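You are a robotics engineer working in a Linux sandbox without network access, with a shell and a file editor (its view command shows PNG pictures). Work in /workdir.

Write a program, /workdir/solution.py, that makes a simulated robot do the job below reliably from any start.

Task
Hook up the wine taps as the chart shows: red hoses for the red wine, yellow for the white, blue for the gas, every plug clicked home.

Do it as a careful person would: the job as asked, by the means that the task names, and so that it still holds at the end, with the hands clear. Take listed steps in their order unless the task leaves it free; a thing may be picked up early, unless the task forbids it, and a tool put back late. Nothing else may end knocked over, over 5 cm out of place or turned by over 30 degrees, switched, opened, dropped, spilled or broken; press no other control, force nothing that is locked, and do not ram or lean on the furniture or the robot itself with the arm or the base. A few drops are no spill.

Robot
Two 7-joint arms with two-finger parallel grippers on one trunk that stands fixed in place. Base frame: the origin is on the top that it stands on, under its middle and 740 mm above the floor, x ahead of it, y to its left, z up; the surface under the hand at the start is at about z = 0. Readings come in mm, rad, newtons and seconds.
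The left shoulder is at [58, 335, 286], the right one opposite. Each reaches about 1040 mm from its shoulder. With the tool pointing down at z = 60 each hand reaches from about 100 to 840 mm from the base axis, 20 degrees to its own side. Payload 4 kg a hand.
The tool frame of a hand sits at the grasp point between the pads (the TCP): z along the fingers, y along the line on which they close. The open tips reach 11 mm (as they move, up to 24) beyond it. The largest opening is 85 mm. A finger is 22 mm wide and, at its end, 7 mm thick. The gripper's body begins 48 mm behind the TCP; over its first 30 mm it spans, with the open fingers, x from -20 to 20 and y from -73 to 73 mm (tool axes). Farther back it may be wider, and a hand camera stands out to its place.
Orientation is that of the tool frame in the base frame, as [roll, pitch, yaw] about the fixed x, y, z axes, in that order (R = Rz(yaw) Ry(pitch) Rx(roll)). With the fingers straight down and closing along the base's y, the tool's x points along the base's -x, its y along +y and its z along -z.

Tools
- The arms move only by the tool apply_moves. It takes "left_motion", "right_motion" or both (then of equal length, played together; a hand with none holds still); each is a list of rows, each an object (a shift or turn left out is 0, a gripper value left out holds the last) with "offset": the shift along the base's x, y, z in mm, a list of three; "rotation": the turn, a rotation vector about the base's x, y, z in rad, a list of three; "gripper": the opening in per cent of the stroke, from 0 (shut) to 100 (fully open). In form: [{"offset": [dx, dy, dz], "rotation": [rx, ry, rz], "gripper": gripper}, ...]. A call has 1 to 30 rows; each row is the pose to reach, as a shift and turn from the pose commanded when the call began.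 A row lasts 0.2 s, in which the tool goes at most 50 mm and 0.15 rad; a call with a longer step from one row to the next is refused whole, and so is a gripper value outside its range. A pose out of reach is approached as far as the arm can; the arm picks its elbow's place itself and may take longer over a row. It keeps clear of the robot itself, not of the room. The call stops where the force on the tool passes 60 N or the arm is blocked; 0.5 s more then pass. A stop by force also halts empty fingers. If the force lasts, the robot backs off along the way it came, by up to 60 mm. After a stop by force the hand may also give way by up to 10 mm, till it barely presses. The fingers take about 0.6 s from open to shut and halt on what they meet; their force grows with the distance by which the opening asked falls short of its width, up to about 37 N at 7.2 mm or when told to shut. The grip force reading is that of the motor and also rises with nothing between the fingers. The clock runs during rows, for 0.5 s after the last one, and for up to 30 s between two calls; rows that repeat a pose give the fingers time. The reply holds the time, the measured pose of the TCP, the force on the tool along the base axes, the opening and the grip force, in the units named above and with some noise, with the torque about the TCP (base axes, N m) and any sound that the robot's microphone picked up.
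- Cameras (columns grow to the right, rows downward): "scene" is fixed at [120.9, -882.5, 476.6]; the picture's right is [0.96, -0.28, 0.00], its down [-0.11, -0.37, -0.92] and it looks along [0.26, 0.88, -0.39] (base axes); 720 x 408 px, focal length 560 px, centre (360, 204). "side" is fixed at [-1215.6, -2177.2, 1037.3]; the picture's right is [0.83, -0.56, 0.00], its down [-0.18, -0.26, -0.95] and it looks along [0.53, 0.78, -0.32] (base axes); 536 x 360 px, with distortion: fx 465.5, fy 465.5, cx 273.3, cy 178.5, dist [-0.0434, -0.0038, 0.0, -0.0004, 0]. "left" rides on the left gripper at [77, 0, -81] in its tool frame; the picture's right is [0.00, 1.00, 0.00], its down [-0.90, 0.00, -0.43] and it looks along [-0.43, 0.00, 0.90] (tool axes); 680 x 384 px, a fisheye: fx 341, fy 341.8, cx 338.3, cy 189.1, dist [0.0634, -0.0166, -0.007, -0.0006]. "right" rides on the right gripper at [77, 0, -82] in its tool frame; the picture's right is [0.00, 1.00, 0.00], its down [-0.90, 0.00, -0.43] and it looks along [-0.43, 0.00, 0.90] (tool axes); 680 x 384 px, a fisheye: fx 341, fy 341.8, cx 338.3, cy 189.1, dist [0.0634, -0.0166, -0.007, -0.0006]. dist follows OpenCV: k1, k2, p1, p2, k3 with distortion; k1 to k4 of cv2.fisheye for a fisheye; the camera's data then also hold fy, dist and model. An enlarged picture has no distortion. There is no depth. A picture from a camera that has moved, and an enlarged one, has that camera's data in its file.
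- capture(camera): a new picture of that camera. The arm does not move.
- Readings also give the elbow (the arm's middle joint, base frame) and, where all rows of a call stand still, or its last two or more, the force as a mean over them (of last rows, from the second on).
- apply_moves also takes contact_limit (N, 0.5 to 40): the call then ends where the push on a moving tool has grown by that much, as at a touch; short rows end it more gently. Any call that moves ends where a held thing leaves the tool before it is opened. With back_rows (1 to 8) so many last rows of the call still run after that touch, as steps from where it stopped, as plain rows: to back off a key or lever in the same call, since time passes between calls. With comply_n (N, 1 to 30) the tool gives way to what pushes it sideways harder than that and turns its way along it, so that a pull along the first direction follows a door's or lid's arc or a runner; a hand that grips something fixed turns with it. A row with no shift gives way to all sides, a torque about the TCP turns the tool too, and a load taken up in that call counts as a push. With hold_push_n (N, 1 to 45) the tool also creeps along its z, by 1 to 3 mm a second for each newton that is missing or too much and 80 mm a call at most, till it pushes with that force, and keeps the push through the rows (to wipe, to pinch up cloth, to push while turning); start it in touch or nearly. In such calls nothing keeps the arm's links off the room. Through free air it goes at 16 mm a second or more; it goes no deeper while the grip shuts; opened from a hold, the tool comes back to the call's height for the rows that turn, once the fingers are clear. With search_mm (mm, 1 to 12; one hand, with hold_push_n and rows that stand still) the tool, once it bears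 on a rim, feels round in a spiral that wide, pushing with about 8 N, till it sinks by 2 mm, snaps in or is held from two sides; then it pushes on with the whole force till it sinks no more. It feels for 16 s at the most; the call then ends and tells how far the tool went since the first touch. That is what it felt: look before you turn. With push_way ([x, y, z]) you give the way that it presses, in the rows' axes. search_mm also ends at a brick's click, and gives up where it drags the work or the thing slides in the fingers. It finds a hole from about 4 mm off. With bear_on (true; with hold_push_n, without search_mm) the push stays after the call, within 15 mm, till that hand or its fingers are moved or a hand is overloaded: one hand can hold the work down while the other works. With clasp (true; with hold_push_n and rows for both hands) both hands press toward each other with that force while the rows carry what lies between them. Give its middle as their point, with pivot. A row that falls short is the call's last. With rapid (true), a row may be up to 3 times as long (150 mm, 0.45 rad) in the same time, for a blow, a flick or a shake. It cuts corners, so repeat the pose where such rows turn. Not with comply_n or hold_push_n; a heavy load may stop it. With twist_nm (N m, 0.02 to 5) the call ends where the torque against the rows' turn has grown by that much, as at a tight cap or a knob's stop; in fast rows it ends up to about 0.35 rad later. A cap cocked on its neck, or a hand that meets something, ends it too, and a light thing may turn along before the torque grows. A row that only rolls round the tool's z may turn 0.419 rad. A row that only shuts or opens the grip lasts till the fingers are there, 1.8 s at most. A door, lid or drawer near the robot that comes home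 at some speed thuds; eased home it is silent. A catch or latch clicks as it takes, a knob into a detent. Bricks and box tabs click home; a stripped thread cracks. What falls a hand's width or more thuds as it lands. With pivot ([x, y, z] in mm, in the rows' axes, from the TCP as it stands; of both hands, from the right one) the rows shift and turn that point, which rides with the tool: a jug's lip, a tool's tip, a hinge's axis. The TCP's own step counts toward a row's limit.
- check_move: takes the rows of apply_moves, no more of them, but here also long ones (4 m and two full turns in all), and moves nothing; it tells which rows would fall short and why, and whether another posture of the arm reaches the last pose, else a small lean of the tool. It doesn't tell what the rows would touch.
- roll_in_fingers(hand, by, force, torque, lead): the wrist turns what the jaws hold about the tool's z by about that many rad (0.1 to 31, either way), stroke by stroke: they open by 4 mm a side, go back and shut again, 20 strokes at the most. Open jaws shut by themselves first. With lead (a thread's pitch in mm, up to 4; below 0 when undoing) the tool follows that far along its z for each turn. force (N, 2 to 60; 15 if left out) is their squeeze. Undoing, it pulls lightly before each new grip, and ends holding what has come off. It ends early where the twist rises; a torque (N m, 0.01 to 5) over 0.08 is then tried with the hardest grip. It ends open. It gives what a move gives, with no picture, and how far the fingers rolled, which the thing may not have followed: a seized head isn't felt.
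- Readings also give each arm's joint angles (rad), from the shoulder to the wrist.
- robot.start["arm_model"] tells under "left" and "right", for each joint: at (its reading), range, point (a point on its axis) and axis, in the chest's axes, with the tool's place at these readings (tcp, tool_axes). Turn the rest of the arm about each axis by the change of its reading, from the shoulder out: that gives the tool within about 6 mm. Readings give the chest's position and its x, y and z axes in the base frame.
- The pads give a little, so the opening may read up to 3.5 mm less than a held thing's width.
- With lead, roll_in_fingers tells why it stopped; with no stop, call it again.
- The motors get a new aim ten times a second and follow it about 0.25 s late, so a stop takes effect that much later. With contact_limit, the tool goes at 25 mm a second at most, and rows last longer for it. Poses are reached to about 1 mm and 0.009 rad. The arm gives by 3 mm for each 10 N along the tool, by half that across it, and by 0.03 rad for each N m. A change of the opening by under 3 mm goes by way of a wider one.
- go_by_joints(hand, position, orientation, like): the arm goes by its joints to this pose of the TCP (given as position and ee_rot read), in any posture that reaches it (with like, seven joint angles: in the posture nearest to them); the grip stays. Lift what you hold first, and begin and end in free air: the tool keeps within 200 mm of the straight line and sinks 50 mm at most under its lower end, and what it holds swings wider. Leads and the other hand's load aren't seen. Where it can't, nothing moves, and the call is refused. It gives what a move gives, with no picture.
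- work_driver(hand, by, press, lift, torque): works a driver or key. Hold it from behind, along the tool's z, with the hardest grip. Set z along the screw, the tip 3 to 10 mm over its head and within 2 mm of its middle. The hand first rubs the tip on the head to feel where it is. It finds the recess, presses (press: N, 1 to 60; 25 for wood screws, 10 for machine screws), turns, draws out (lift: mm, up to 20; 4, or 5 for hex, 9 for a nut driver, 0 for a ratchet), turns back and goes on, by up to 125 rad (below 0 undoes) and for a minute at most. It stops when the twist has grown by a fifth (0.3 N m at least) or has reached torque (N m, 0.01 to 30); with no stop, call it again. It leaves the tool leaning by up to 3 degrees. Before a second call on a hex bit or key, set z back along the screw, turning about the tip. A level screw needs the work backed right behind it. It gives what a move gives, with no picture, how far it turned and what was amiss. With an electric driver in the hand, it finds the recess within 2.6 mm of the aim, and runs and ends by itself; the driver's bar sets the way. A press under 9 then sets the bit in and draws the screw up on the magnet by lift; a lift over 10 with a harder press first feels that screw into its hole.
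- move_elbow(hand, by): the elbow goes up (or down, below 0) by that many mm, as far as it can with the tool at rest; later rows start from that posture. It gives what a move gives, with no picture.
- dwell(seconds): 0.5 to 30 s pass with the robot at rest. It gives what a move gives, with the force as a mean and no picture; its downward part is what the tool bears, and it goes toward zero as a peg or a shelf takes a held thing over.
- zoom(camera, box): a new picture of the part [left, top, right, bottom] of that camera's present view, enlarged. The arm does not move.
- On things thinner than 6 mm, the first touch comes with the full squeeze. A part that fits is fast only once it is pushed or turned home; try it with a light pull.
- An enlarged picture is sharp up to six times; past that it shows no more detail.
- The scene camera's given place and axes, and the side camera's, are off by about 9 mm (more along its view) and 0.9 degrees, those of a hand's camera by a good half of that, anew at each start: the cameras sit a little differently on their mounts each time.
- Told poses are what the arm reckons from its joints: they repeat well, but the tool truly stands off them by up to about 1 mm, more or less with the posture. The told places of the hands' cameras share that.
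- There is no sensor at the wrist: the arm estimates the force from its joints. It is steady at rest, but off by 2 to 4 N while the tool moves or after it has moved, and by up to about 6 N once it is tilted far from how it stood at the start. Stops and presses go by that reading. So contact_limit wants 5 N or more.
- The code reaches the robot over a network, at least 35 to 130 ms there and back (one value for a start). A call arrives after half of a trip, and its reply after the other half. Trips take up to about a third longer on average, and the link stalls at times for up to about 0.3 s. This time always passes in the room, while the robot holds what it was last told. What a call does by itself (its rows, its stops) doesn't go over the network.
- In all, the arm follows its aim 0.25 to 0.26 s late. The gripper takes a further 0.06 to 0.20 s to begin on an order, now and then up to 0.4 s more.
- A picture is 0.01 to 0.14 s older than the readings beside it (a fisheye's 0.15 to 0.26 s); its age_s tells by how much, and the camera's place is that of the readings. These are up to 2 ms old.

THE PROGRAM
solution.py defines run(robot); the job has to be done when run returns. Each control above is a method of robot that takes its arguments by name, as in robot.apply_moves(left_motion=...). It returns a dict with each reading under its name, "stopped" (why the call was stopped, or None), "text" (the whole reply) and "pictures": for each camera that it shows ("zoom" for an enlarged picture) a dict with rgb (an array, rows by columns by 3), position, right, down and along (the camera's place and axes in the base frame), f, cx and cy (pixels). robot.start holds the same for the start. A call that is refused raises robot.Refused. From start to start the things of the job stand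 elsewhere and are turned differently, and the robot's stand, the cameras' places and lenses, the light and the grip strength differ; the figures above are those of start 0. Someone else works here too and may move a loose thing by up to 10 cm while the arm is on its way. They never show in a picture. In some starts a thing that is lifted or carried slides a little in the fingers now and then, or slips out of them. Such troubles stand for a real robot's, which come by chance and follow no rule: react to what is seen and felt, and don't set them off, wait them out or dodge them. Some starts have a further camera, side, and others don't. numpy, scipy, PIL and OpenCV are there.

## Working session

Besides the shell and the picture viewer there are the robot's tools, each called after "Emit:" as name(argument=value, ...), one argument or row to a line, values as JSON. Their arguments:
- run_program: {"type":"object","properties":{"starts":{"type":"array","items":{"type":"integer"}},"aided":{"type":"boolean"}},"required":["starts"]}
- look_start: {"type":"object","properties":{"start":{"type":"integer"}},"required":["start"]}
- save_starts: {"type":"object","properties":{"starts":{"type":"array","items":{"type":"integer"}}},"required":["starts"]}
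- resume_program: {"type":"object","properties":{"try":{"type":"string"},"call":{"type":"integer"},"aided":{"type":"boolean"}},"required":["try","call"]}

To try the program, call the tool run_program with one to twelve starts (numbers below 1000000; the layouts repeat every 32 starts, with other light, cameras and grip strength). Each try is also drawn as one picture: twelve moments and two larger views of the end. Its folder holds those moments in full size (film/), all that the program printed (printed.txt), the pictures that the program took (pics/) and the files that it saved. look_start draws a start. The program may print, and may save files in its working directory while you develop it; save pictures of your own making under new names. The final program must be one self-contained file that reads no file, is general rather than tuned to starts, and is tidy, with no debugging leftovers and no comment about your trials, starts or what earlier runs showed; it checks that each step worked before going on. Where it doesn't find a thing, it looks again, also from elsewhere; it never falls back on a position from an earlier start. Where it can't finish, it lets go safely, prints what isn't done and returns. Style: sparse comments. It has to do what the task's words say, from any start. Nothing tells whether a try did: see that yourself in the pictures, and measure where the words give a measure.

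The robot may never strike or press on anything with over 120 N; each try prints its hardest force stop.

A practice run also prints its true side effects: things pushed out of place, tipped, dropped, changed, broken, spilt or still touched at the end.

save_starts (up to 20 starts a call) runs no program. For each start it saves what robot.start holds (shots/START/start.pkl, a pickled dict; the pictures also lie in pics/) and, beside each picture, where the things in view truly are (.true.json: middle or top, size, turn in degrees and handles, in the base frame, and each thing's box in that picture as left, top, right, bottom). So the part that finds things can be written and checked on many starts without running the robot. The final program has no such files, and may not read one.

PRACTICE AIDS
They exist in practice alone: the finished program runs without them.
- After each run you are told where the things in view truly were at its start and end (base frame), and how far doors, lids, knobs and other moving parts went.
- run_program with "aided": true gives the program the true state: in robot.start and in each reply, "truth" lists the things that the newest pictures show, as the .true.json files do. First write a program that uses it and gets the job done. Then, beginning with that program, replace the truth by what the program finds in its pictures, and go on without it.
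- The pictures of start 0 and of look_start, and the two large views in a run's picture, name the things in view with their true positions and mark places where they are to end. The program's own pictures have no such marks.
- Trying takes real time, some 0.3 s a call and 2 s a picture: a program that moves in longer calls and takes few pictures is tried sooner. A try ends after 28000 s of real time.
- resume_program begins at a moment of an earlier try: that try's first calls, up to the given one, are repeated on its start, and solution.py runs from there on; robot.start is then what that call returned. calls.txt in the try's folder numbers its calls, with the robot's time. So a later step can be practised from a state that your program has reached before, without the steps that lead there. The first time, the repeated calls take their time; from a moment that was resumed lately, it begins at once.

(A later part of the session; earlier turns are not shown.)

```bash
cd /workdir; ls; wc -l src/*.py; cat mk.sh; cat src/a_head.py src/b_geom.py src/c_arms.py
```

```text
__pycache__
cam.py
exp1.py
exp2.py
exp3.py
exp4.py
kin.py
lib0.py
mk.sh
off.py
pics
rings.py
runs
shots
solution.py
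src
src_011
src_012
src_015
start0
tmp
   73 src/a_head.py
  100 src/b_geom.py
  116 src/c_arms.py
   72 src/d_view.py
  100 src/e_sockets.py
  260 src/f_plugs.py
  311 src/g_plan.py
  396 src/h_job.py
   52 src/harness.py
   40 src/x_survey.py
 1520 total
#!/bin/bash
cd /workdir; cat src/[a-w]_*.py $1 src/harness.py > solution.py; python3 -m py_compile solution.py && wc -l solution.py
"""Hook up the wine taps: read the chart, then pick up each plug and click it into its socket."""
import functools
import itertools
from dataclasses import dataclass, replace

import cv2
import numpy as np
from scipy import ndimage
from scipy.optimize import least_squares
from scipy.spatial import KDTree
from scipy.spatial.transform import Rotation as Rot

# Lengths are in mm, headings and tilts in degrees.
COLOURS = ('red', 'yellow', 'blue')
SIDE = {'left': 1, 'right': -1}
UP = np.array([0.0, 0.0, 1.0])

SOCKET_Z, RING_R = 45.0, 13.5
BODY_R, BODY_HALF, CHAMFER = 8.4, 13.0, 0.7
NOSE, TAIL, SEATED = 26.5, 23.5, 13.5  # from the middle of a plug's body to its tip, its hose, its ring
SOCKETS = {'red': 4, 'yellow': 4, 'blue': 2}
HOPELESS = 45.0  # cost of a traced line that is no hose
HOSE_LENGTH = {'red': 370.0, 'yellow': 370.0, 'blue': 410.0}

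SHOULDER = np.array([60.0, 330.0, 285.7])
UPPER_ARM, FOREARM, WRIST = 420.8, 314.3, 309.5
FINGER_HALF, FINGER_REACH, STROKE = 11.0, 23.5, 85.0
BODY_OPENING, HOSE_OPENING = 23.0, 17.0
FREE = 24  # crowding, in square mm, that still lets the fingers down


class Setback(Exception):
    """A step did not work out; the caller looks again and tries anew."""


@dataclass(eq=False)
class Socket:
    colour: str
    centre: np.ndarray
    yaw: float = 0.0
    on_box: bool = False
    partner: 'Socket' = None
    filled: bool = False

    @property
    def axis(self):
        return heading(self.yaw)

    def plug(self, out=0.0, pitch=0.0):
        """The plug as it sits in this socket, or so far out of it and pitched about its tip."""
        tip = self.centre + (NOSE - SEATED - out) * self.axis
        return Plug(self.colour, tip - NOSE * heading(self.yaw, pitch), self.yaw, pitch, socket=self)


@dataclass(eq=False)
class Plug:
    colour: str
    centre: np.ndarray
    yaw: float
    pitch: float = 0.0
    socket: Socket = None
    mate: 'Plug' = None
    hose: np.ndarray = None
    covered: np.ndarray = None

    @property
    def axis(self):
        return heading(self.yaw, self.pitch)

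    def at(self, along, across=0.0):
        return (self.centre + np.multiply.outer(along, self.axis)
                + np.multiply.outer(across, heading(self.yaw + 90)))


# ---------------------------------------------------------------- geometry and reach

def heading(yaw, pitch=0.0):
    a, b = np.radians([yaw, pitch])
    return np.array([np.cos(a) * np.cos(b), np.sin(a) * np.cos(b), np.sin(b)])


def wrapped(degrees):
    return (degrees + 180) % 360 - 180


def turn(axis, degrees):
    c, s = np.cos(np.radians(degrees)), np.sin(np.radians(degrees))
    i, j = (axis + 1) % 3, (axis + 2) % 3
    R = np.eye(3)
    R[i, i], R[i, j], R[j, i], R[j, j] = c, -s, s, c
    return R


def tool(yaw=0.0, tilt=0.0, roll=0.0):
    """Fingers down, then swung forward by tilt and rolled about the heading."""
    return turn(2, yaw) @ turn(0, roll) @ turn(1, 180 - tilt)


def pose(x, y, z, yaw=0.0, tilt=0.0, roll=0.0):
    return np.array([x, y, z], float), tool(yaw, tilt, roll)


def shifted(where, by):
    return where[0] + by, where[1]


def route(poses, step, swing=6.5):
    """The poses after the first, filled in with short straight steps."""
    out = []
    for (p0, R0), (p1, R1) in zip(poses, poses[1:]):
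        w = cv2.Rodrigues(R1 @ R0.T)[0].ravel()
        n = int(np.ceil(max(np.linalg.norm(p1 - p0) / step, np.degrees(np.linalg.norm(w)) / swing, 1)))
        out += [(p0 + (p1 - p0) * k / n, cv2.Rodrigues(w * k / n)[0] @ R0) for k in range(1, n + 1)]
    return out


def wrist(hand, where):
    return where[0] - WRIST * where[1][:, 2] - SHOULDER * [1, SIDE[hand], 1]


def within_reach(hand, where):
    return 250 < np.linalg.norm(wrist(hand, where)) < 728


def posture(hand, where, swivel=0.0):
    """Joint angles for a tool pose, with the elbow swivelled from straight up."""
    side, R, w = SIDE[hand], where[1], wrist(hand, where)
    bend = np.arccos(np.clip((w @ w - UPPER_ARM**2 - FOREARM**2) / (2 * UPPER_ARM * FOREARM), -1, 1))
    rise = np.arctan2(FOREARM * np.sin(bend), UPPER_ARM + FOREARM * np.cos(bend))
    azimuth, dip = np.degrees([np.arctan2(w[1], w[0]), np.arctan2(np.hypot(w[0], w[1]), w[2])])
    upper = turn(2, azimuth) @ turn(1, dip) @ turn(2, swivel) @ turn(1, -np.degrees(rise))
    lean = 1.0 if upper[2, 0] <= 0 else -1.0
    q1 = np.arctan2(lean * upper[1, 2], lean * upper[0, 2])
    q2 = lean * np.arccos(np.clip(upper[2, 2], -1, 1))
    q3 = np.arctan2(lean * upper[2, 1], -lean * upper[2, 0])
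    M = (upper @ turn(1, np.degrees(bend))).T @ R
    q5, q6, q7 = np.arctan2(M[1, 2], M[0, 2]), np.arccos(np.clip(M[2, 2], -1, 1)), np.arctan2(-M[2, 1], M[2, 0])
    return np.array([-side * q1, q2, side * q3, bend, side * q5, q6, side * q7])


def strain(hand, poses, swivel=0.0):
    """How near a path comes to the joints' limits: 0 is easy, infinite is out of reach."""
    q = np.array([posture(hand, w, swivel) for w in poses[:1] + route(poses, 60, 12)])
    margin = min((2.47 - q[:, 3].max()) * 1.5, q[:, 3].min() - 0.3, q[:, 5].min() - 0.17,
                 1.98 - q[:, 5].max(), 2.9 - np.abs(q[:, [4, 6]]).max(), 0.95 - np.abs(q[:, 2]).max())
    if margin <= 0 or (len(q) > 1 and np.abs(np.diff(q[:, 6])).max() > 2):
        return np.inf
    return max(0.0, 1 - margin / 0.35) ** 2


def waypoints(hand, start, goal):
    """Poses on the straight way that keep a wide swing by the joints from bulging forward."""
    (p0, R0), (p1, R1) = start, goal
    azimuths = [np.arctan2(*wrist(hand, where)[1::-1]) for where in (start, goal)]
    rolls = [posture(hand, where)[6] for where in (start, goal)]
    lean = Rot.align_vectors(R1[None, :, 2], R0[None, :, 2])[0].as_rotvec()
    for t in np.linspace(0, 1, 2 + int(np.ptp(azimuths) / 0.65))[1:-1]:
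        p, R = p0 + t * (p1 - p0), cv2.Rodrigues(t * lean)[0] @ R0
        roll = np.interp(t, [0, 1], rolls) - posture(hand, (p, R))[6]
        yield p, R @ turn(2, SIDE[hand] * np.degrees(roll))


def hand_outline(opening):
    """Points on the outside of a hand, its camera and its wrist, in the tool frame."""
    blocks = [((-FINGER_HALF, FINGER_HALF), opening / 2 + 7, (FINGER_REACH, FINGER_REACH)),
              ((-FINGER_HALF, FINGER_HALF), opening / 2 + 13, (17, -14)),
              ((-15, 15), opening / 2 + 34, (-18, -30)), ((-20, 20), 72, (-55, -80)),
              ((-54, -30), 16, (-80, -124)), ((65, 98), 20, (-78, -118)), ((40, 80), 55, (-125, -180))]
    points = [(x, y, z) for xs, half, zs in blocks for x in xs for y in (-half, 0, half) for z in zs]
    points += [(r * np.cos(a), r * np.sin(a), z) for r, z in ((38, -97), (38, -170), (45, -240), (55, -320))
               for a in np.arange(8) * np.pi / 4]
    return np.array(points, float)


# ---------------------------------------------------------------- arms

class Arms:
    """Moves to absolute poses and takes pictures with the hands' cameras."""

    def __init__(self, robot):
        self.robot = robot
        self.readings = dict(robot.start)
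        self.aim = {hand: self.pose(hand) for hand in SIDE}
        self.mount = {hand: np.zeros(6) for hand in SIDE}
        self.heard = []
        self.still = False

    def call(self, name, **arguments):
        try:
            reply = getattr(self.robot, name)(**arguments)
        except self.robot.Refused as refusal:
            raise Setback(f'{name} was refused: {refusal}') from None
        if name != 'check_move':
            self.readings.update(reply)
            self.heard += [line for line in reply['text'].splitlines() if line.startswith('heard')]
        return reply

    def pose(self, hand):
        return (np.array(self.readings[hand + '_position'], float),
                Rot.from_euler('xyz', self.readings[hand + '_ee_rot']).as_matrix())

    def width(self, hand):
        return self.readings[hand + '_grip_width']

    def is_upright(self, hand):
        joints = np.array(self.readings[hand + '_joint angles'])
        return np.abs(joints - posture(hand, self.pose(hand)))[3:].max() < 0.6

    def rows(self, hand, poses):
        p0, R0 = self.aim[hand]
        return [{'offset': (p - p0).tolist(), 'rotation': Rot.from_matrix(R @ R0.T).as_rotvec().tolist()}
                for p, R in poses]

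    def play(self, hand, rows, **options):
        self.still = False
        return self.call('apply_moves', **{hand + '_motion': rows}, **options)

    def try_move(self, hand, *poses, step=40.0, opening=None, **options):
        """Go through the poses; returns why the hand did not get there, or None."""
        path = route([self.aim[hand], *poses], step)
        for k in range(0, len(path), 24):
            part = path[k:k + 24]
            rows = self.rows(hand, part)
            if opening is not None:
                rows[0]['gripper'] = min(100.0, 100 * opening / STROKE)
            stopped = self.play(hand, rows, **options)['stopped']
            if stopped or np.linalg.norm(self.pose(hand)[0] - part[-1][0]) > 8:
                self.aim[hand] = self.pose(hand)
                return stopped or 'the arm fell short'
            self.aim[hand] = part[-1]
        return None

    def move(self, hand, *poses, **options):
        stopped = self.try_move(hand, *poses, **options)
        if stopped:
            raise Setback(stopped)

    def settle(self, hand, where, within=0.6):
        """Go to a pose and trim away what the readings say is left over."""
        self.move(hand, where, step=15)
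        for _ in range(3):
            error = where[0] - self.pose(hand)[0]
            if np.linalg.norm(error) < within:
                break
            self.move(hand, shifted(self.aim[hand], 0.8 * error))

    def can_follow(self, hand, poses):
        reply = self.call('check_move', **{hand + '_motion': self.rows(hand, poses)})
        return 'fall short' not in reply['text']

    def swing_to(self, hand, goal, swivel=0.0):
        self.still = False
        for where in [*(w for w in waypoints(hand, self.aim[hand], goal) if within_reach(hand, w)), goal]:
            reply = self.call('go_by_joints', hand=hand, position=where[0].tolist(),
                              orientation=Rot.from_matrix(where[1]).as_euler('xyz').tolist(),
                              like=posture(hand, where, swivel * (where is goal)).tolist())
            arrived = not reply['stopped'] and np.linalg.norm(self.pose(hand)[0] - where[0]) < 8
            self.aim[hand] = where if arrived else self.pose(hand)
            if not arrived:
                raise Setback(reply['stopped'] or 'the arm fell short')

    def grip(self, hand, opening):
        self.play(hand, [{'gripper': min(100.0, 100 * opening / STROKE)}])
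        return self.width(hand)

    def look(self, hand, at=None, span=None):
        """A picture of the hand's camera, or an enlargement span mm wide around a point."""
        if not self.still:
            self.call('dwell', seconds=0.5)
            self.still = True
        if at is None:
            return View(self.call('capture', camera=hand)['pictures'][hand], self.mount[hand])
        view = self.view_from(hand, self.pose(hand))
        size = np.array(view.rgb.shape[1::-1])
        half = np.clip(view.f[0] * span / np.linalg.norm(at - view.p) / 2, 55, size[1] / 2)
        middle = np.clip(view.project(at), half, size - half)
        box = [int(round(v)) for v in (*(middle - half), *(middle + half))]
        return View(self.call('zoom', camera=hand, box=box)['pictures']['zoom'], self.mount[hand])

    def view_from(self, hand, where):
        """The hand's camera as it would stand at a tool pose; only its geometry holds."""
        start = self.robot.start
        picture = dict(start['pictures'][hand])
        R = where[1] @ Rot.from_euler('xyz', start[hand + '_ee_rot']).as_matrix().T
        picture['position'] = where[0] + R @ (np.array(picture['position']) - start[hand + '_position'])
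        for axis in ('right', 'down', 'along'):
            picture[axis] = R @ np.array(picture[axis])
        return View(picture, self.mount[hand])
```

```bash
cd /workdir; cat src/d_view.py src/e_sockets.py
```

```text
# ---------------------------------------------------------------- pictures

class View:
    """A picture with its camera; mount corrects the camera's told place and axes."""

    def __init__(self, picture, mount):
        self.rgb = np.asarray(picture['rgb'])
        self.f = np.array([picture['f'], picture.get('fy', picture['f'])], float)
        self.c = np.array([picture['cx'], picture['cy']], float) - 0.5
        self.k = np.array(picture['dist'], float) if picture.get('model') == 'fisheye' else None
        self.told_p = np.array(picture['position'], float)
        self.told_R = np.column_stack([picture['right'], picture['down'], picture['along']]).astype(float)
        self.remount(mount)

    def remount(self, mount):
        self.p = self.told_p + self.told_R @ mount[:3]
        self.R = self.told_R @ cv2.Rodrigues(np.radians(mount[3:]))[0]

    def bent(self, angle):
        return angle * (1 + angle**2 * np.polyval(self.k[::-1], angle**2))

    def project(self, points):
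        q = (np.asarray(points, float) - self.p) @ self.R
        if self.k is None:
            return q[..., :2] / np.maximum(q[..., 2:], 1.0) * self.f + self.c
        r = np.maximum(np.hypot(q[..., 0], q[..., 1]), 1e-9)
        angle = np.arctan2(r, q[..., 2])
        return q[..., :2] * (np.where(angle < 1.25, self.bent(angle), 9) / r)[..., None] * self.f + self.c

    def ray(self, pixels):
        xy = (np.asarray(pixels, float) - self.c) / self.f
        if self.k is not None:
            r = np.maximum(np.hypot(xy[..., 0], xy[..., 1]), 1e-9)
            angles = np.linspace(0, 1.25, 2000)
            xy = xy * (np.tan(np.interp(r, self.bent(angles), angles)) / r)[..., None]
        return np.concatenate([xy, np.ones_like(xy[..., :1])], -1) @ self.R.T

    def hit(self, pixels, point, normal=UP):
        d = self.ray(pixels)
        return self.p + d * (((point - self.p) @ normal) / (d @ normal))[..., None]

    def pick(self, pixels, image=None):
        pixels = np.asarray(pixels, np.float32)
        return cv2.remap(self.rgb if image is None else image, pixels[..., 0], pixels[..., 1], cv2.INTER_LINEAR)

    def sample(self, points):
        return self.pick(self.project(points))


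def tint(rgb, colour):
    r, g, b = np.moveaxis(np.asarray(rgb, np.float32), -1, 0)
    if colour == 'red':
        return r - np.maximum(g, b) - np.abs(g - b)
    if colour == 'yellow':
        return np.minimum(r, 1.25 * g) - b - 2 * np.maximum(g - r, 0)
    return b - r - np.maximum(g - b, 0)


def painted(rgb, colour, strict=1.0):
    share = {'red': 0.38, 'yellow': 0.52, 'blue': 0.30}[colour] * strict
    return tint(rgb, colour) > share * np.asarray(rgb).max(-1) + 5


def falling_edge(profiles):
    """Where each column of profiles drops most, to a fraction of a row, and how steeply."""
    drop = -np.gradient(ndimage.gaussian_filter1d(np.maximum(profiles, 0), 2.5, axis=0, mode='nearest'), axis=0)
    peak = np.clip(drop.argmax(0), 5, len(drop) - 6)
    near = np.arange(-5, 6)[:, None]
    weight = np.maximum(drop[peak + near, np.arange(drop.shape[1])], 1e-6) ** 2
    return peak + (weight * near).sum(0) / weight.sum(0), drop.max(0)


# ---------------------------------------------------------------- sockets and chart

def circle(radius, count, yaw=0.0):
    a = np.arange(count) * 2 * np.pi / count
    return np.multiply.outer(radius, np.outer(np.cos(a), heading(yaw + 90)) + np.outer(np.sin(a), UP))


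def spot_rings(view, xs, ys):
    """Empty sockets: coloured rings round a dark hole, sought at the sockets' height."""
    x, y = np.meshgrid(xs, ys, indexing='ij')
    grid = np.dstack([x, y, np.full_like(x, SOCKET_Z)])
    hole = view.sample(grid)
    inner = np.array([view.sample(grid + d) for d in circle(9.3, 10)])
    outer = np.array([view.sample(grid + d) for d in circle(18.0, 10)])
    dark = hole.max(-1) < 0.65 * inner.max(-1).mean(0)
    found = []
    for colour in COLOURS:
        ring = tint(inner, colour)
        step = np.minimum(np.sort(ring - tint(outer, colour), 0)[2], np.sort(ring, 0)[2] - tint(hole, colour))
        score = step / (np.abs(ring.mean(0)) + 15) * dark * (painted(inner, colour).sum(0) >= 8)
        score = ndimage.gaussian_filter(np.maximum(score, 0), 0.7)
        peaks = (score > 0.12) & (score == ndimage.maximum_filter(score, 15))
        found += [Socket(colour, centre) for centre in grid[peaks]]
    return found


def fit_ring(view, socket, free_yaw=False):
    """Fit the ring's outer edge; returns the socket so found and the share of the edge that fits."""
    radii = np.arange(8.0, 20.0, 0.1)
    centre, yaw = socket.centre, socket.yaw
    slack = 0.35 + 1.3 * np.linalg.norm(centre - view.p) / view.f[0]
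    for _ in range(3):
        row, _ = falling_edge(tint(view.sample(centre + circle(radii, 90, yaw)), socket.colour))
        pixels = view.project(centre + (radii[0] + 0.1 * row)[:, None] * circle(1.0, 90, yaw))

        def misfit(v):
            middle = np.array([v[0], v[1], SOCKET_Z])
            edge = view.hit(pixels, middle, heading(v[3]))
            return np.append(np.linalg.norm(edge - middle, axis=1) - v[2],
                             (v[3] - socket.yaw) * (0.01 if free_yaw else 3.0))

        fit = least_squares(misfit, [*centre[:2], RING_R, yaw], loss='cauchy', f_scale=0.4 * slack)
        centre, yaw = np.array([*fit.x[:2], SOCKET_Z]), fit.x[3]
    share = (np.abs(fit.fun[:-1]) < slack).mean() if abs(fit.x[2] - RING_R) < 1.8 else 0.0
    return Socket(socket.colour, centre, yaw), share


def sight_rings(view):
    spots = spot_rings(view, np.arange(280.0, 540.0, 2), view.p[1] + np.arange(-300, 300, 1.5))
    fits = [fit_ring(view, spot) for spot in spots]
    return [(view, ring.colour, view.project(ring.centre)) for ring, share in fits if share > 0.8]


def adjust(sightings):
    """Solve for the camera's mount and the sockets' places from many sightings of their rings."""
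    sockets, index = [], []
    for view, colour, pixel in sightings:
        centre = view.hit(pixel, SOCKET_Z * UP)
        same = [k for k, s in enumerate(sockets) if s.colour == colour and np.linalg.norm(s.centre - centre) < 45]
        if not same:
            sockets.append(Socket(colour, centre))
        index.append(same[0] if same else len(sockets) - 1)
    views = {view for view, _, _ in sightings}

    def misfit(v):
        for view in views:
            view.remount(v[:6])
        places = np.column_stack([v[6:].reshape(-1, 2), np.full(len(sockets), SOCKET_Z)])
        errors = [view.project(places[k]) - pixel for (view, _, pixel), k in zip(sightings, index)]
        return np.concatenate([*errors, v[:3] * 0.03, v[3:6] * 0.5])

    guess = np.concatenate([np.zeros(6), *(s.centre[:2] for s in sockets)])
    fit = least_squares(misfit, guess, loss='soft_l1', f_scale=0.6)
    error = np.median(np.abs(misfit(fit.x)[:-6]))
    for socket, place in zip(sockets, fit.x[6:].reshape(-1, 2)):
        socket.centre = np.array([*place, SOCKET_Z])
    return fit.x[:6], sorted(sockets, key=lambda s: -s.centre[1]), error


def read_chart(view, colours):
    """The pairs of places that the chart's lines join, counted from the left, or None."""
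    paper = ndimage.median_filter(view.rgb[::4, ::4], (9, 9, 1)).astype(np.float32)
    bright = paper.min(-1) > 0.55 * np.percentile(paper.min(-1), 95)
    on_paper = cv2.resize(bright.astype(np.uint8), view.rgb.shape[1::-1]) > 0
    pairs = []
    for colour in COLOURS:
        places, ends = [k for k, other in enumerate(colours) if other == colour], []
        ink = ndimage.binary_opening(painted(view.rgb, colour) & on_paper)
        labels, count = ndimage.label(ndimage.distance_transform_edt(~ink) < 14)
        for label in range(1, count + 1):
            rows, columns = np.nonzero(ink & (labels == label))
            if np.ptp(columns) > 45 and np.ptp(rows) > 20 and len(rows) < 0.45 * np.ptp(columns) * np.ptp(rows):
                middle = (columns.min() + columns.max()) / 2
                ends += [(-columns[leg][rows[leg].argmax()], label) for leg in (columns < middle, columns >= middle)]
        lines = [label for _, label in sorted(ends)] if len(places) > 2 else [0, 0]
        if len(lines) != len(places):
            return None
        pairs += [(i, j) for (i, a), (j, b) in itertools.combinations(zip(places, lines), 2) if a == b]
    return pairs
```

```bash
cd /workdir; cat src/f_plugs.py
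```

```text
# ---------------------------------------------------------------- plugs and hoses

def patch(*ranges):
    return np.array(list(itertools.product(*ranges)), float)


class Top:
    """A picture laid flat on the table, a cell to the mm."""

    def __init__(self, view, middle, half):
        self.view = view
        self.corner = np.asarray(middle[:2]) - half
        cells = np.moveaxis(np.mgrid[:2 * half[0], :2 * half[1]], 0, -1) + self.corner
        pixels = view.project(np.dstack([cells, np.full(cells.shape[:2], BODY_R)]))
        self.unseen = ((pixels < 1) | (pixels > np.array(view.rgb.shape[1::-1]) - 2)).any(-1)
        self.unseen[[0, -1]] = self.unseen[:, [0, -1]] = True
        rgb = view.pick(pixels, cv2.GaussianBlur(view.rgb, (0, 0), 0.6))
        self.paint = {colour: painted(rgb, colour) & ~self.unseen for colour in COLOURS}
        self.any_paint = np.any(list(self.paint.values()), 0)
        self.depth = {colour: ndimage.distance_transform_edt(own) - ndimage.distance_transform_edt(~own)
                      for colour, own in self.paint.items()}
        self.hidden = {colour: self.unseen | ndimage.binary_dilation(self.any_paint & ~own, iterations=2)
                       for colour, own in self.paint.items()}

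    def read(self, image, points):
        cell = np.clip(np.rint(points[..., :2] - self.corner).astype(int), 0, np.array(image.shape) - 1)
        return image[cell[..., 0], cell[..., 1]]

    def flat(self, points):
        eye, points = self.view.p, np.asarray(points)
        return eye[:2] + (points[..., :2] - eye[:2]) * (eye[2] - BODY_R) / (eye[2] - points[..., 2:])

    def raised(self, cells, z):
        eye = self.view.p
        return eye + (np.insert(cells, 2, BODY_R, -1) - eye) * (eye[2] - z) / (eye[2] - BODY_R)

    def plugs(self, colour):
        """Thick bodies of a colour with a bare nose ahead and a bare ferrule and hose behind."""
        own = self.paint[colour]
        covered = np.where(own, 1.0, 0.6 * ndimage.binary_closing(self.any_paint, iterations=2))
        hose = np.maximum(ndimage.binary_dilation(own), 0.5 * (self.any_paint | self.unseen))
        share = ndimage.uniform_filter(own.astype(np.float32), 15)
        places = np.argwhere((share > 0.5) & (ndimage.uniform_filter(own.astype(np.float32), 45) < 0.7))
        places = places[places.sum(1) % 2 == 0] + self.corner
        parts = [(1.6, covered, patch(np.linspace(-11, 11, 7), np.linspace(-6.5, 6.5, 4))),
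                 (-0.5, own, patch(np.linspace(-11, 11, 4), (-12, 12))),
                 (-0.5, own, patch((17, 21), (-6, -2, 2, 6))),
                 (-0.5, own, patch((-17, -20), (-6, -2, 2, 6))),
                 (0.5, hose, patch(np.linspace(-27, -45, 7), (0,)))]
        yaws = np.arange(-180, 180, 4.0)
        scores = np.zeros((len(places), len(yaws)))
        for k, yaw in enumerate(yaws):
            for weight, image, spots in parts:
                scores[:, k] += weight * self.read(image, places[:, None] + spots @ turn(2, yaw)[:2, :2].T).mean(1)
        found = []
        while scores.size and scores.max() > 1.55:
            i, k = np.unravel_index(scores.argmax(), scores.shape)
            distance = np.linalg.norm(places - places[i], axis=1)
            alike = (scores > scores[i, k] - 0.08) & (distance < 6)[:, None] & (abs(wrapped(yaws - yaws[k])) < 25)
            rows, columns = np.nonzero(alike)
            yaw = wrapped(yaws[k] + wrapped(yaws[columns] - yaws[k]).mean())
            found.append((scores[i, k], Plug(colour, np.append(places[rows].mean(0), BODY_R), yaw)))
            scores[distance < 14] = 0
        return found

    def trace(self, plug, others):
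        """Follow the hose back from a plug: the cost and the line of the best way to each other plug, or to none."""
        depth = self.depth[plug.colour]
        miss = np.where(depth > 0, 0.4 * np.maximum(1 - depth / 2.5, 0), np.where(self.hidden[plug.colour], 0.4, 1.5))
        bends = np.array([-20, -11, -4, 0, 4, 11, 20])
        tails = [self.flat(other.at(-TAIL)) for other in others]
        yaws = plug.yaw + 180 + np.tile([-10.0, 0, 10], 3)
        lines = self.flat(plug.at(np.full(9, -TAIL), np.repeat([-2.0, 0, 2], 3)))[:, None]
        costs, best = np.zeros(9), {}
        for step in range(1, 115):
            parent = np.repeat(np.arange(len(costs)), len(bends))
            bend = np.tile(bends, len(costs))
            yaws = yaws[parent] + bend
            tips = lines[parent, -1] + 5 * np.column_stack([np.cos(np.radians(yaws)), np.sin(np.radians(yaws))])
            costs = costs[parent] + self.read(miss, tips) + (bend / 22) ** 2
            order = np.argsort(costs)
            key = np.rint(np.column_stack([tips / 2, yaws / 7])[order]) @ [1e6, 1e3, 1]
            keep = order[np.sort(np.unique(key, return_index=True)[1])[:500]]
            yaws, costs = yaws[keep], costs[keep]
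            lines = np.concatenate([lines[parent[keep]], tips[keep, None]], 1)
            if step == round((HOSE_LENGTH[plug.colour] + plug.centre[2] / 3) / 5):
                best[None] = costs[0], lines[0]
            for other, tail in zip(others, tails):
                there = (np.linalg.norm(lines[:, -1] - tail, axis=1) < 6) & (abs(wrapped(yaws - other.yaw)) < 30)
                if there.any():
                    k = there.argmax()
                    length = HOSE_LENGTH[plug.colour] + (plug.centre[2] + other.centre[2]) / 3
                    cost = costs[k] + max(0, abs(5 * step - length) - 22) / 5
                    if other not in best or cost < best[other][0]:
                        best[other] = cost, lines[k]
        return best

    def cover(self, plug):
        """The places where another colour lies across a hose or its plugs."""
        ends = [self.flat(end.at(np.arange(-TAIL, NOSE, 2.5))) for end in (plug, plug.mate)]
        line = np.concatenate([plug.hose, (plug.hose[1:] + plug.hose[:-1]) / 2, *ends])
        return line[np.any([self.read(self.paint[c], line) for c in COLOURS if c != plug.colour], 0)]


def relief(top, others, colour):
    """Points on all that a picture shows in a colour, each at the height at which the other pictures agree."""
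    heights = np.arange(4.0, 50, 2)
    cells = np.argwhere(top.paint[colour][::2, ::2]) * 2 + top.corner
    points = np.array([top.raised(cells, z) for z in heights])
    cost = np.zeros(points.shape[:2])
    for other in others:
        flat = other.flat(points)
        unlike = np.minimum(abs(other.read(other.depth[colour], flat) - top.read(top.depth[colour], cells)), 5)
        cost += np.where(other.read(other.hidden[colour], flat), 2.0, unlike)
    near = KDTree(cells).query(cells, 25, distance_upper_bound=9)[1]
    pooled = np.pad(cost, ((0, 0), (0, 1)))[:, near].sum(2) / (near < len(cells)).sum(1)
    return points[(pooled + 0.012 * heights[:, None]).argmin(0), np.arange(len(cells))]


def pair_up(tops, ends, count):
    """Tell which of the plugs of one colour share a hose; a hidden plug is added where its hose must end."""
    ways = {}
    for plug in ends:
        for top in tops:
            if abs(plug.centre[1] - top.view.p[1]) < 280:
                for other, way in top.trace(plug, [end for end in ends if end is not plug]).items():
                    if way[0] < ways.get((plug, other), (HOPELESS,))[0]:
                        ways[plug, other], ways[other, plug] = (*way, top), (way[0], way[1][::-1], top)

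    def pairs(order):
        return list(zip(order[::2], order[1::2]))

    def join(a, b, line, top):
        a.mate, b.mate, a.hose, b.hose = b, a, line, line[::-1]
        a.covered = b.covered = top.cover(a)

    best = min(itertools.permutations(ends), key=lambda o: sum(ways.get(p, (HOPELESS,))[0] for p in pairs(o)))
    untraced = [pair for pair in pairs(best) if pair not in ways]
    for a, b in pairs(best):
        if (a, b) in ways:
            join(a, b, *ways[a, b][1:])
        elif len(untraced) == 1 and len(ends) == count:
            a.mate, b.mate = b, a
    for plug in list(ends):
        if not plug.mate and len(ends) < count and ways.get((plug, None), (HOPELESS,))[0] < HOPELESS / 2:
            _, line, top = ways[plug, None]
            dx, dy = line[-1] - line[-7]
            yaw = np.degrees(np.arctan2(dy, dx))
            hidden = Plug(plug.colour, np.append(line[-1], BODY_R) + TAIL * heading(yaw), yaw)
            if all(np.linalg.norm(hidden.centre - end.centre) > 25 for end in ends):
                dbg('HIDDEN', hidden.centre, round(yaw), ways[plug, None][0])
                ends.append(hidden)
                join(plug, hidden, line, top)
    dbg(ends and ends[0].colour, ' '.join(f'{p.centre.round()}{p.yaw:.0f}' for p in ends), ' '.join(f"{ends.index(a)}-{ends.index(b)}:{v[0]:.0f},{5*len(v[1])}{'*' if a.mate is b else ''}" for (a,b),v in ways.items() if a and b and ends.index(a)<ends.index(b))) if ends else 0


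def is_left_end(plug):
    """Whether the plug lies left of its mate once both point ahead and the hose is a plain U."""
    if plug.hose is None:
        return plug.centre[1] > plug.mate.centre[1]
    dx, dy = np.diff(plug.hose, axis=0).T
    course = np.degrees(np.unwrap(np.arctan2(dy, dx)))
    return course[-1] - course[0] + plug.yaw - plug.mate.yaw > 0


def rims(plug):
    a = np.arange(48) * np.pi / 24
    side = heading(plug.yaw + 90)
    rim = np.outer(np.cos(a), side) + np.outer(np.sin(a), np.cross(plug.axis, side))
    return np.concatenate([plug.at(end * (BODY_HALF - short)) + (BODY_R - CHAMFER + short) * rim
                           for end in (-1, 1) for short in (0, CHAMFER)])


def outline_edges(view, plug, reach):
    """Where the plug's colour ends, sought across the outline that its body should have."""
    hull = cv2.convexHull(view.project(rims(plug)).astype(np.float32))[:, 0]
    hull = np.vstack([hull, hull[:1]])
    arc = np.append(0, np.cumsum(np.linalg.norm(np.diff(hull, axis=0), axis=1)))
    points = np.column_stack([np.interp(np.linspace(0, arc[-1], 90, False), arc, c) for c in hull.T])
    normals = (np.roll(points, -1, 0) - np.roll(points, 1, 0))[:, ::-1] * [1, -1]
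    normals /= np.linalg.norm(normals, axis=1)[:, None]
    normals *= np.sign(((points - points.mean(0)) * normals).sum())
    scale = view.f[0] / np.linalg.norm(plug.centre - view.p)
    steps = np.arange(-reach, reach, 0.1) * scale
    rgb = view.pick(points + steps[:, None, None] * normals)
    row, steep = falling_edge(tint(rgb, plug.colour) / (rgb.max(-1) + 25.0))
    edges = points + np.interp(row, np.arange(len(steps)), steps)[:, None] * normals
    ferrule = view.project(plug.at(np.linspace(-TAIL, -BODY_HALF, 6)))
    bare = np.linalg.norm(points[:, None] - ferrule, axis=2).min(1) > 6 * scale
    return edges[bare & (steep > 0.3 * np.percentile(steep, 75))], scale


def fit_outline(views, plug, free, stages):
    """Fit the first so many of x, y, yaw, z and pitch; returns the plug and the share of its outline that fits."""
    ways = np.column_stack([f(np.arange(120) * np.pi / 60) for f in (np.cos, np.sin)])

    def placed(v):
        dx, dy, yaw, dz, pitch = np.append(v, np.zeros(5 - free))
        return replace(plug, centre=plug.centre + [dx, dy, dz], yaw=plug.yaw + yaw, pitch=plug.pitch + pitch)

    def misfit(v):
        gaps = [(edges @ ways.T - (view.project(rims(placed(v))) @ ways.T).max(0)).max(1) / scale
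                for view, (edges, scale) in zip(views, sights)]
        return np.concatenate([*gaps, 0.03 * v])

    v = np.zeros(free)
    for reach, slack in stages:
        sights = [outline_edges(view, placed(v), reach) for view in views]
        fit = least_squares(misfit, v + 0.01, loss='cauchy', f_scale=slack, max_nfev=25)
        v = fit.x
    return placed(v), (np.abs(fit.fun[:-free]) < 0.5).sum() / (80 * len(views))


def fit_level(views, plug):
    return fit_outline(views, plug, 3, ((7.0, 1.5), (3.5, 0.5), (2.0, 0.25)))


def fit_plug(views, plug):
    """The plug's pose from two close pictures; it may lie on the table, tip forward or rest on something."""
    best = None, 0.0
    for z in sorted((BODY_R, 17.0, 26.0, 35.0, 44.0), key=lambda z: abs(z - plug.centre[2])):
        guess = replace(plug, centre=views[0].hit(views[0].project(plug.centre), z * UP))
        found, share = fit_outline(views, fit_level(views, guess)[0], 5, ((3.5, 0.5), (2.0, 0.25)))
        if found.centre[2] < BODY_R + 2 and found.pitch < 4:
            dip = max(0.0, -found.pitch)
            centre = np.append(found.centre[:2], BODY_R + BODY_HALF * np.radians(dip))
            found, share = fit_level(views, replace(found, centre=centre, pitch=-dip))
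        if share > best[1] and found.centre[2] > BODY_R - 3:
            best = found, share
        if best[1] > 0.65:
            break
    return best


def hose_offset(view, colour, spot, across):
    """How far to the side of a spot the nearest hose lies."""
    steps = np.arange(-14, 14, 0.25)
    points = np.append(spot[:2], 4.0) + np.multiply.outer(steps, across)
    labels, count = ndimage.label(painted(view.sample(points[None]), colour)[0])
    middles = [steps[labels == k].mean() for k in range(1, count + 1) if 14 < (labels == k).sum() < 40]
    if not middles:
        raise Setback('the hose is not where it was')
    return min(middles, key=abs) * across


def sticks_out(view, socket):
    """How far a plug stands out of its socket, by its bare ferrule, or None if no plug shows there."""
    ring, share = fit_ring(view, socket)
    ring = ring if share > 0.35 else socket
    along, across = np.meshgrid(np.arange(-4.0, -42, -0.25), np.arange(-14.0, 15), indexing='ij')
    measures = []
    for lean in (-14, -7, 0, 7, 14):
        plug = Plug(socket.colour, ring.centre - SEATED * heading(ring.yaw + lean), ring.yaw + lean)
        own = painted(view.sample(plug.at(along, across) + 4.5 * UP), socket.colour, 0.8)
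        middle = own[:, 13:16].mean(1) > 0.5
        rear = np.argmin(middle)
        if rear >= 12 and middle[rear + 8:rear + 28].mean() <= 0.3 and own[rear + 52:rear + 68].any(1).sum() >= 8:
            measures.append(-along[rear, 0] - BODY_HALF)
    return min(measures, default=None)
```

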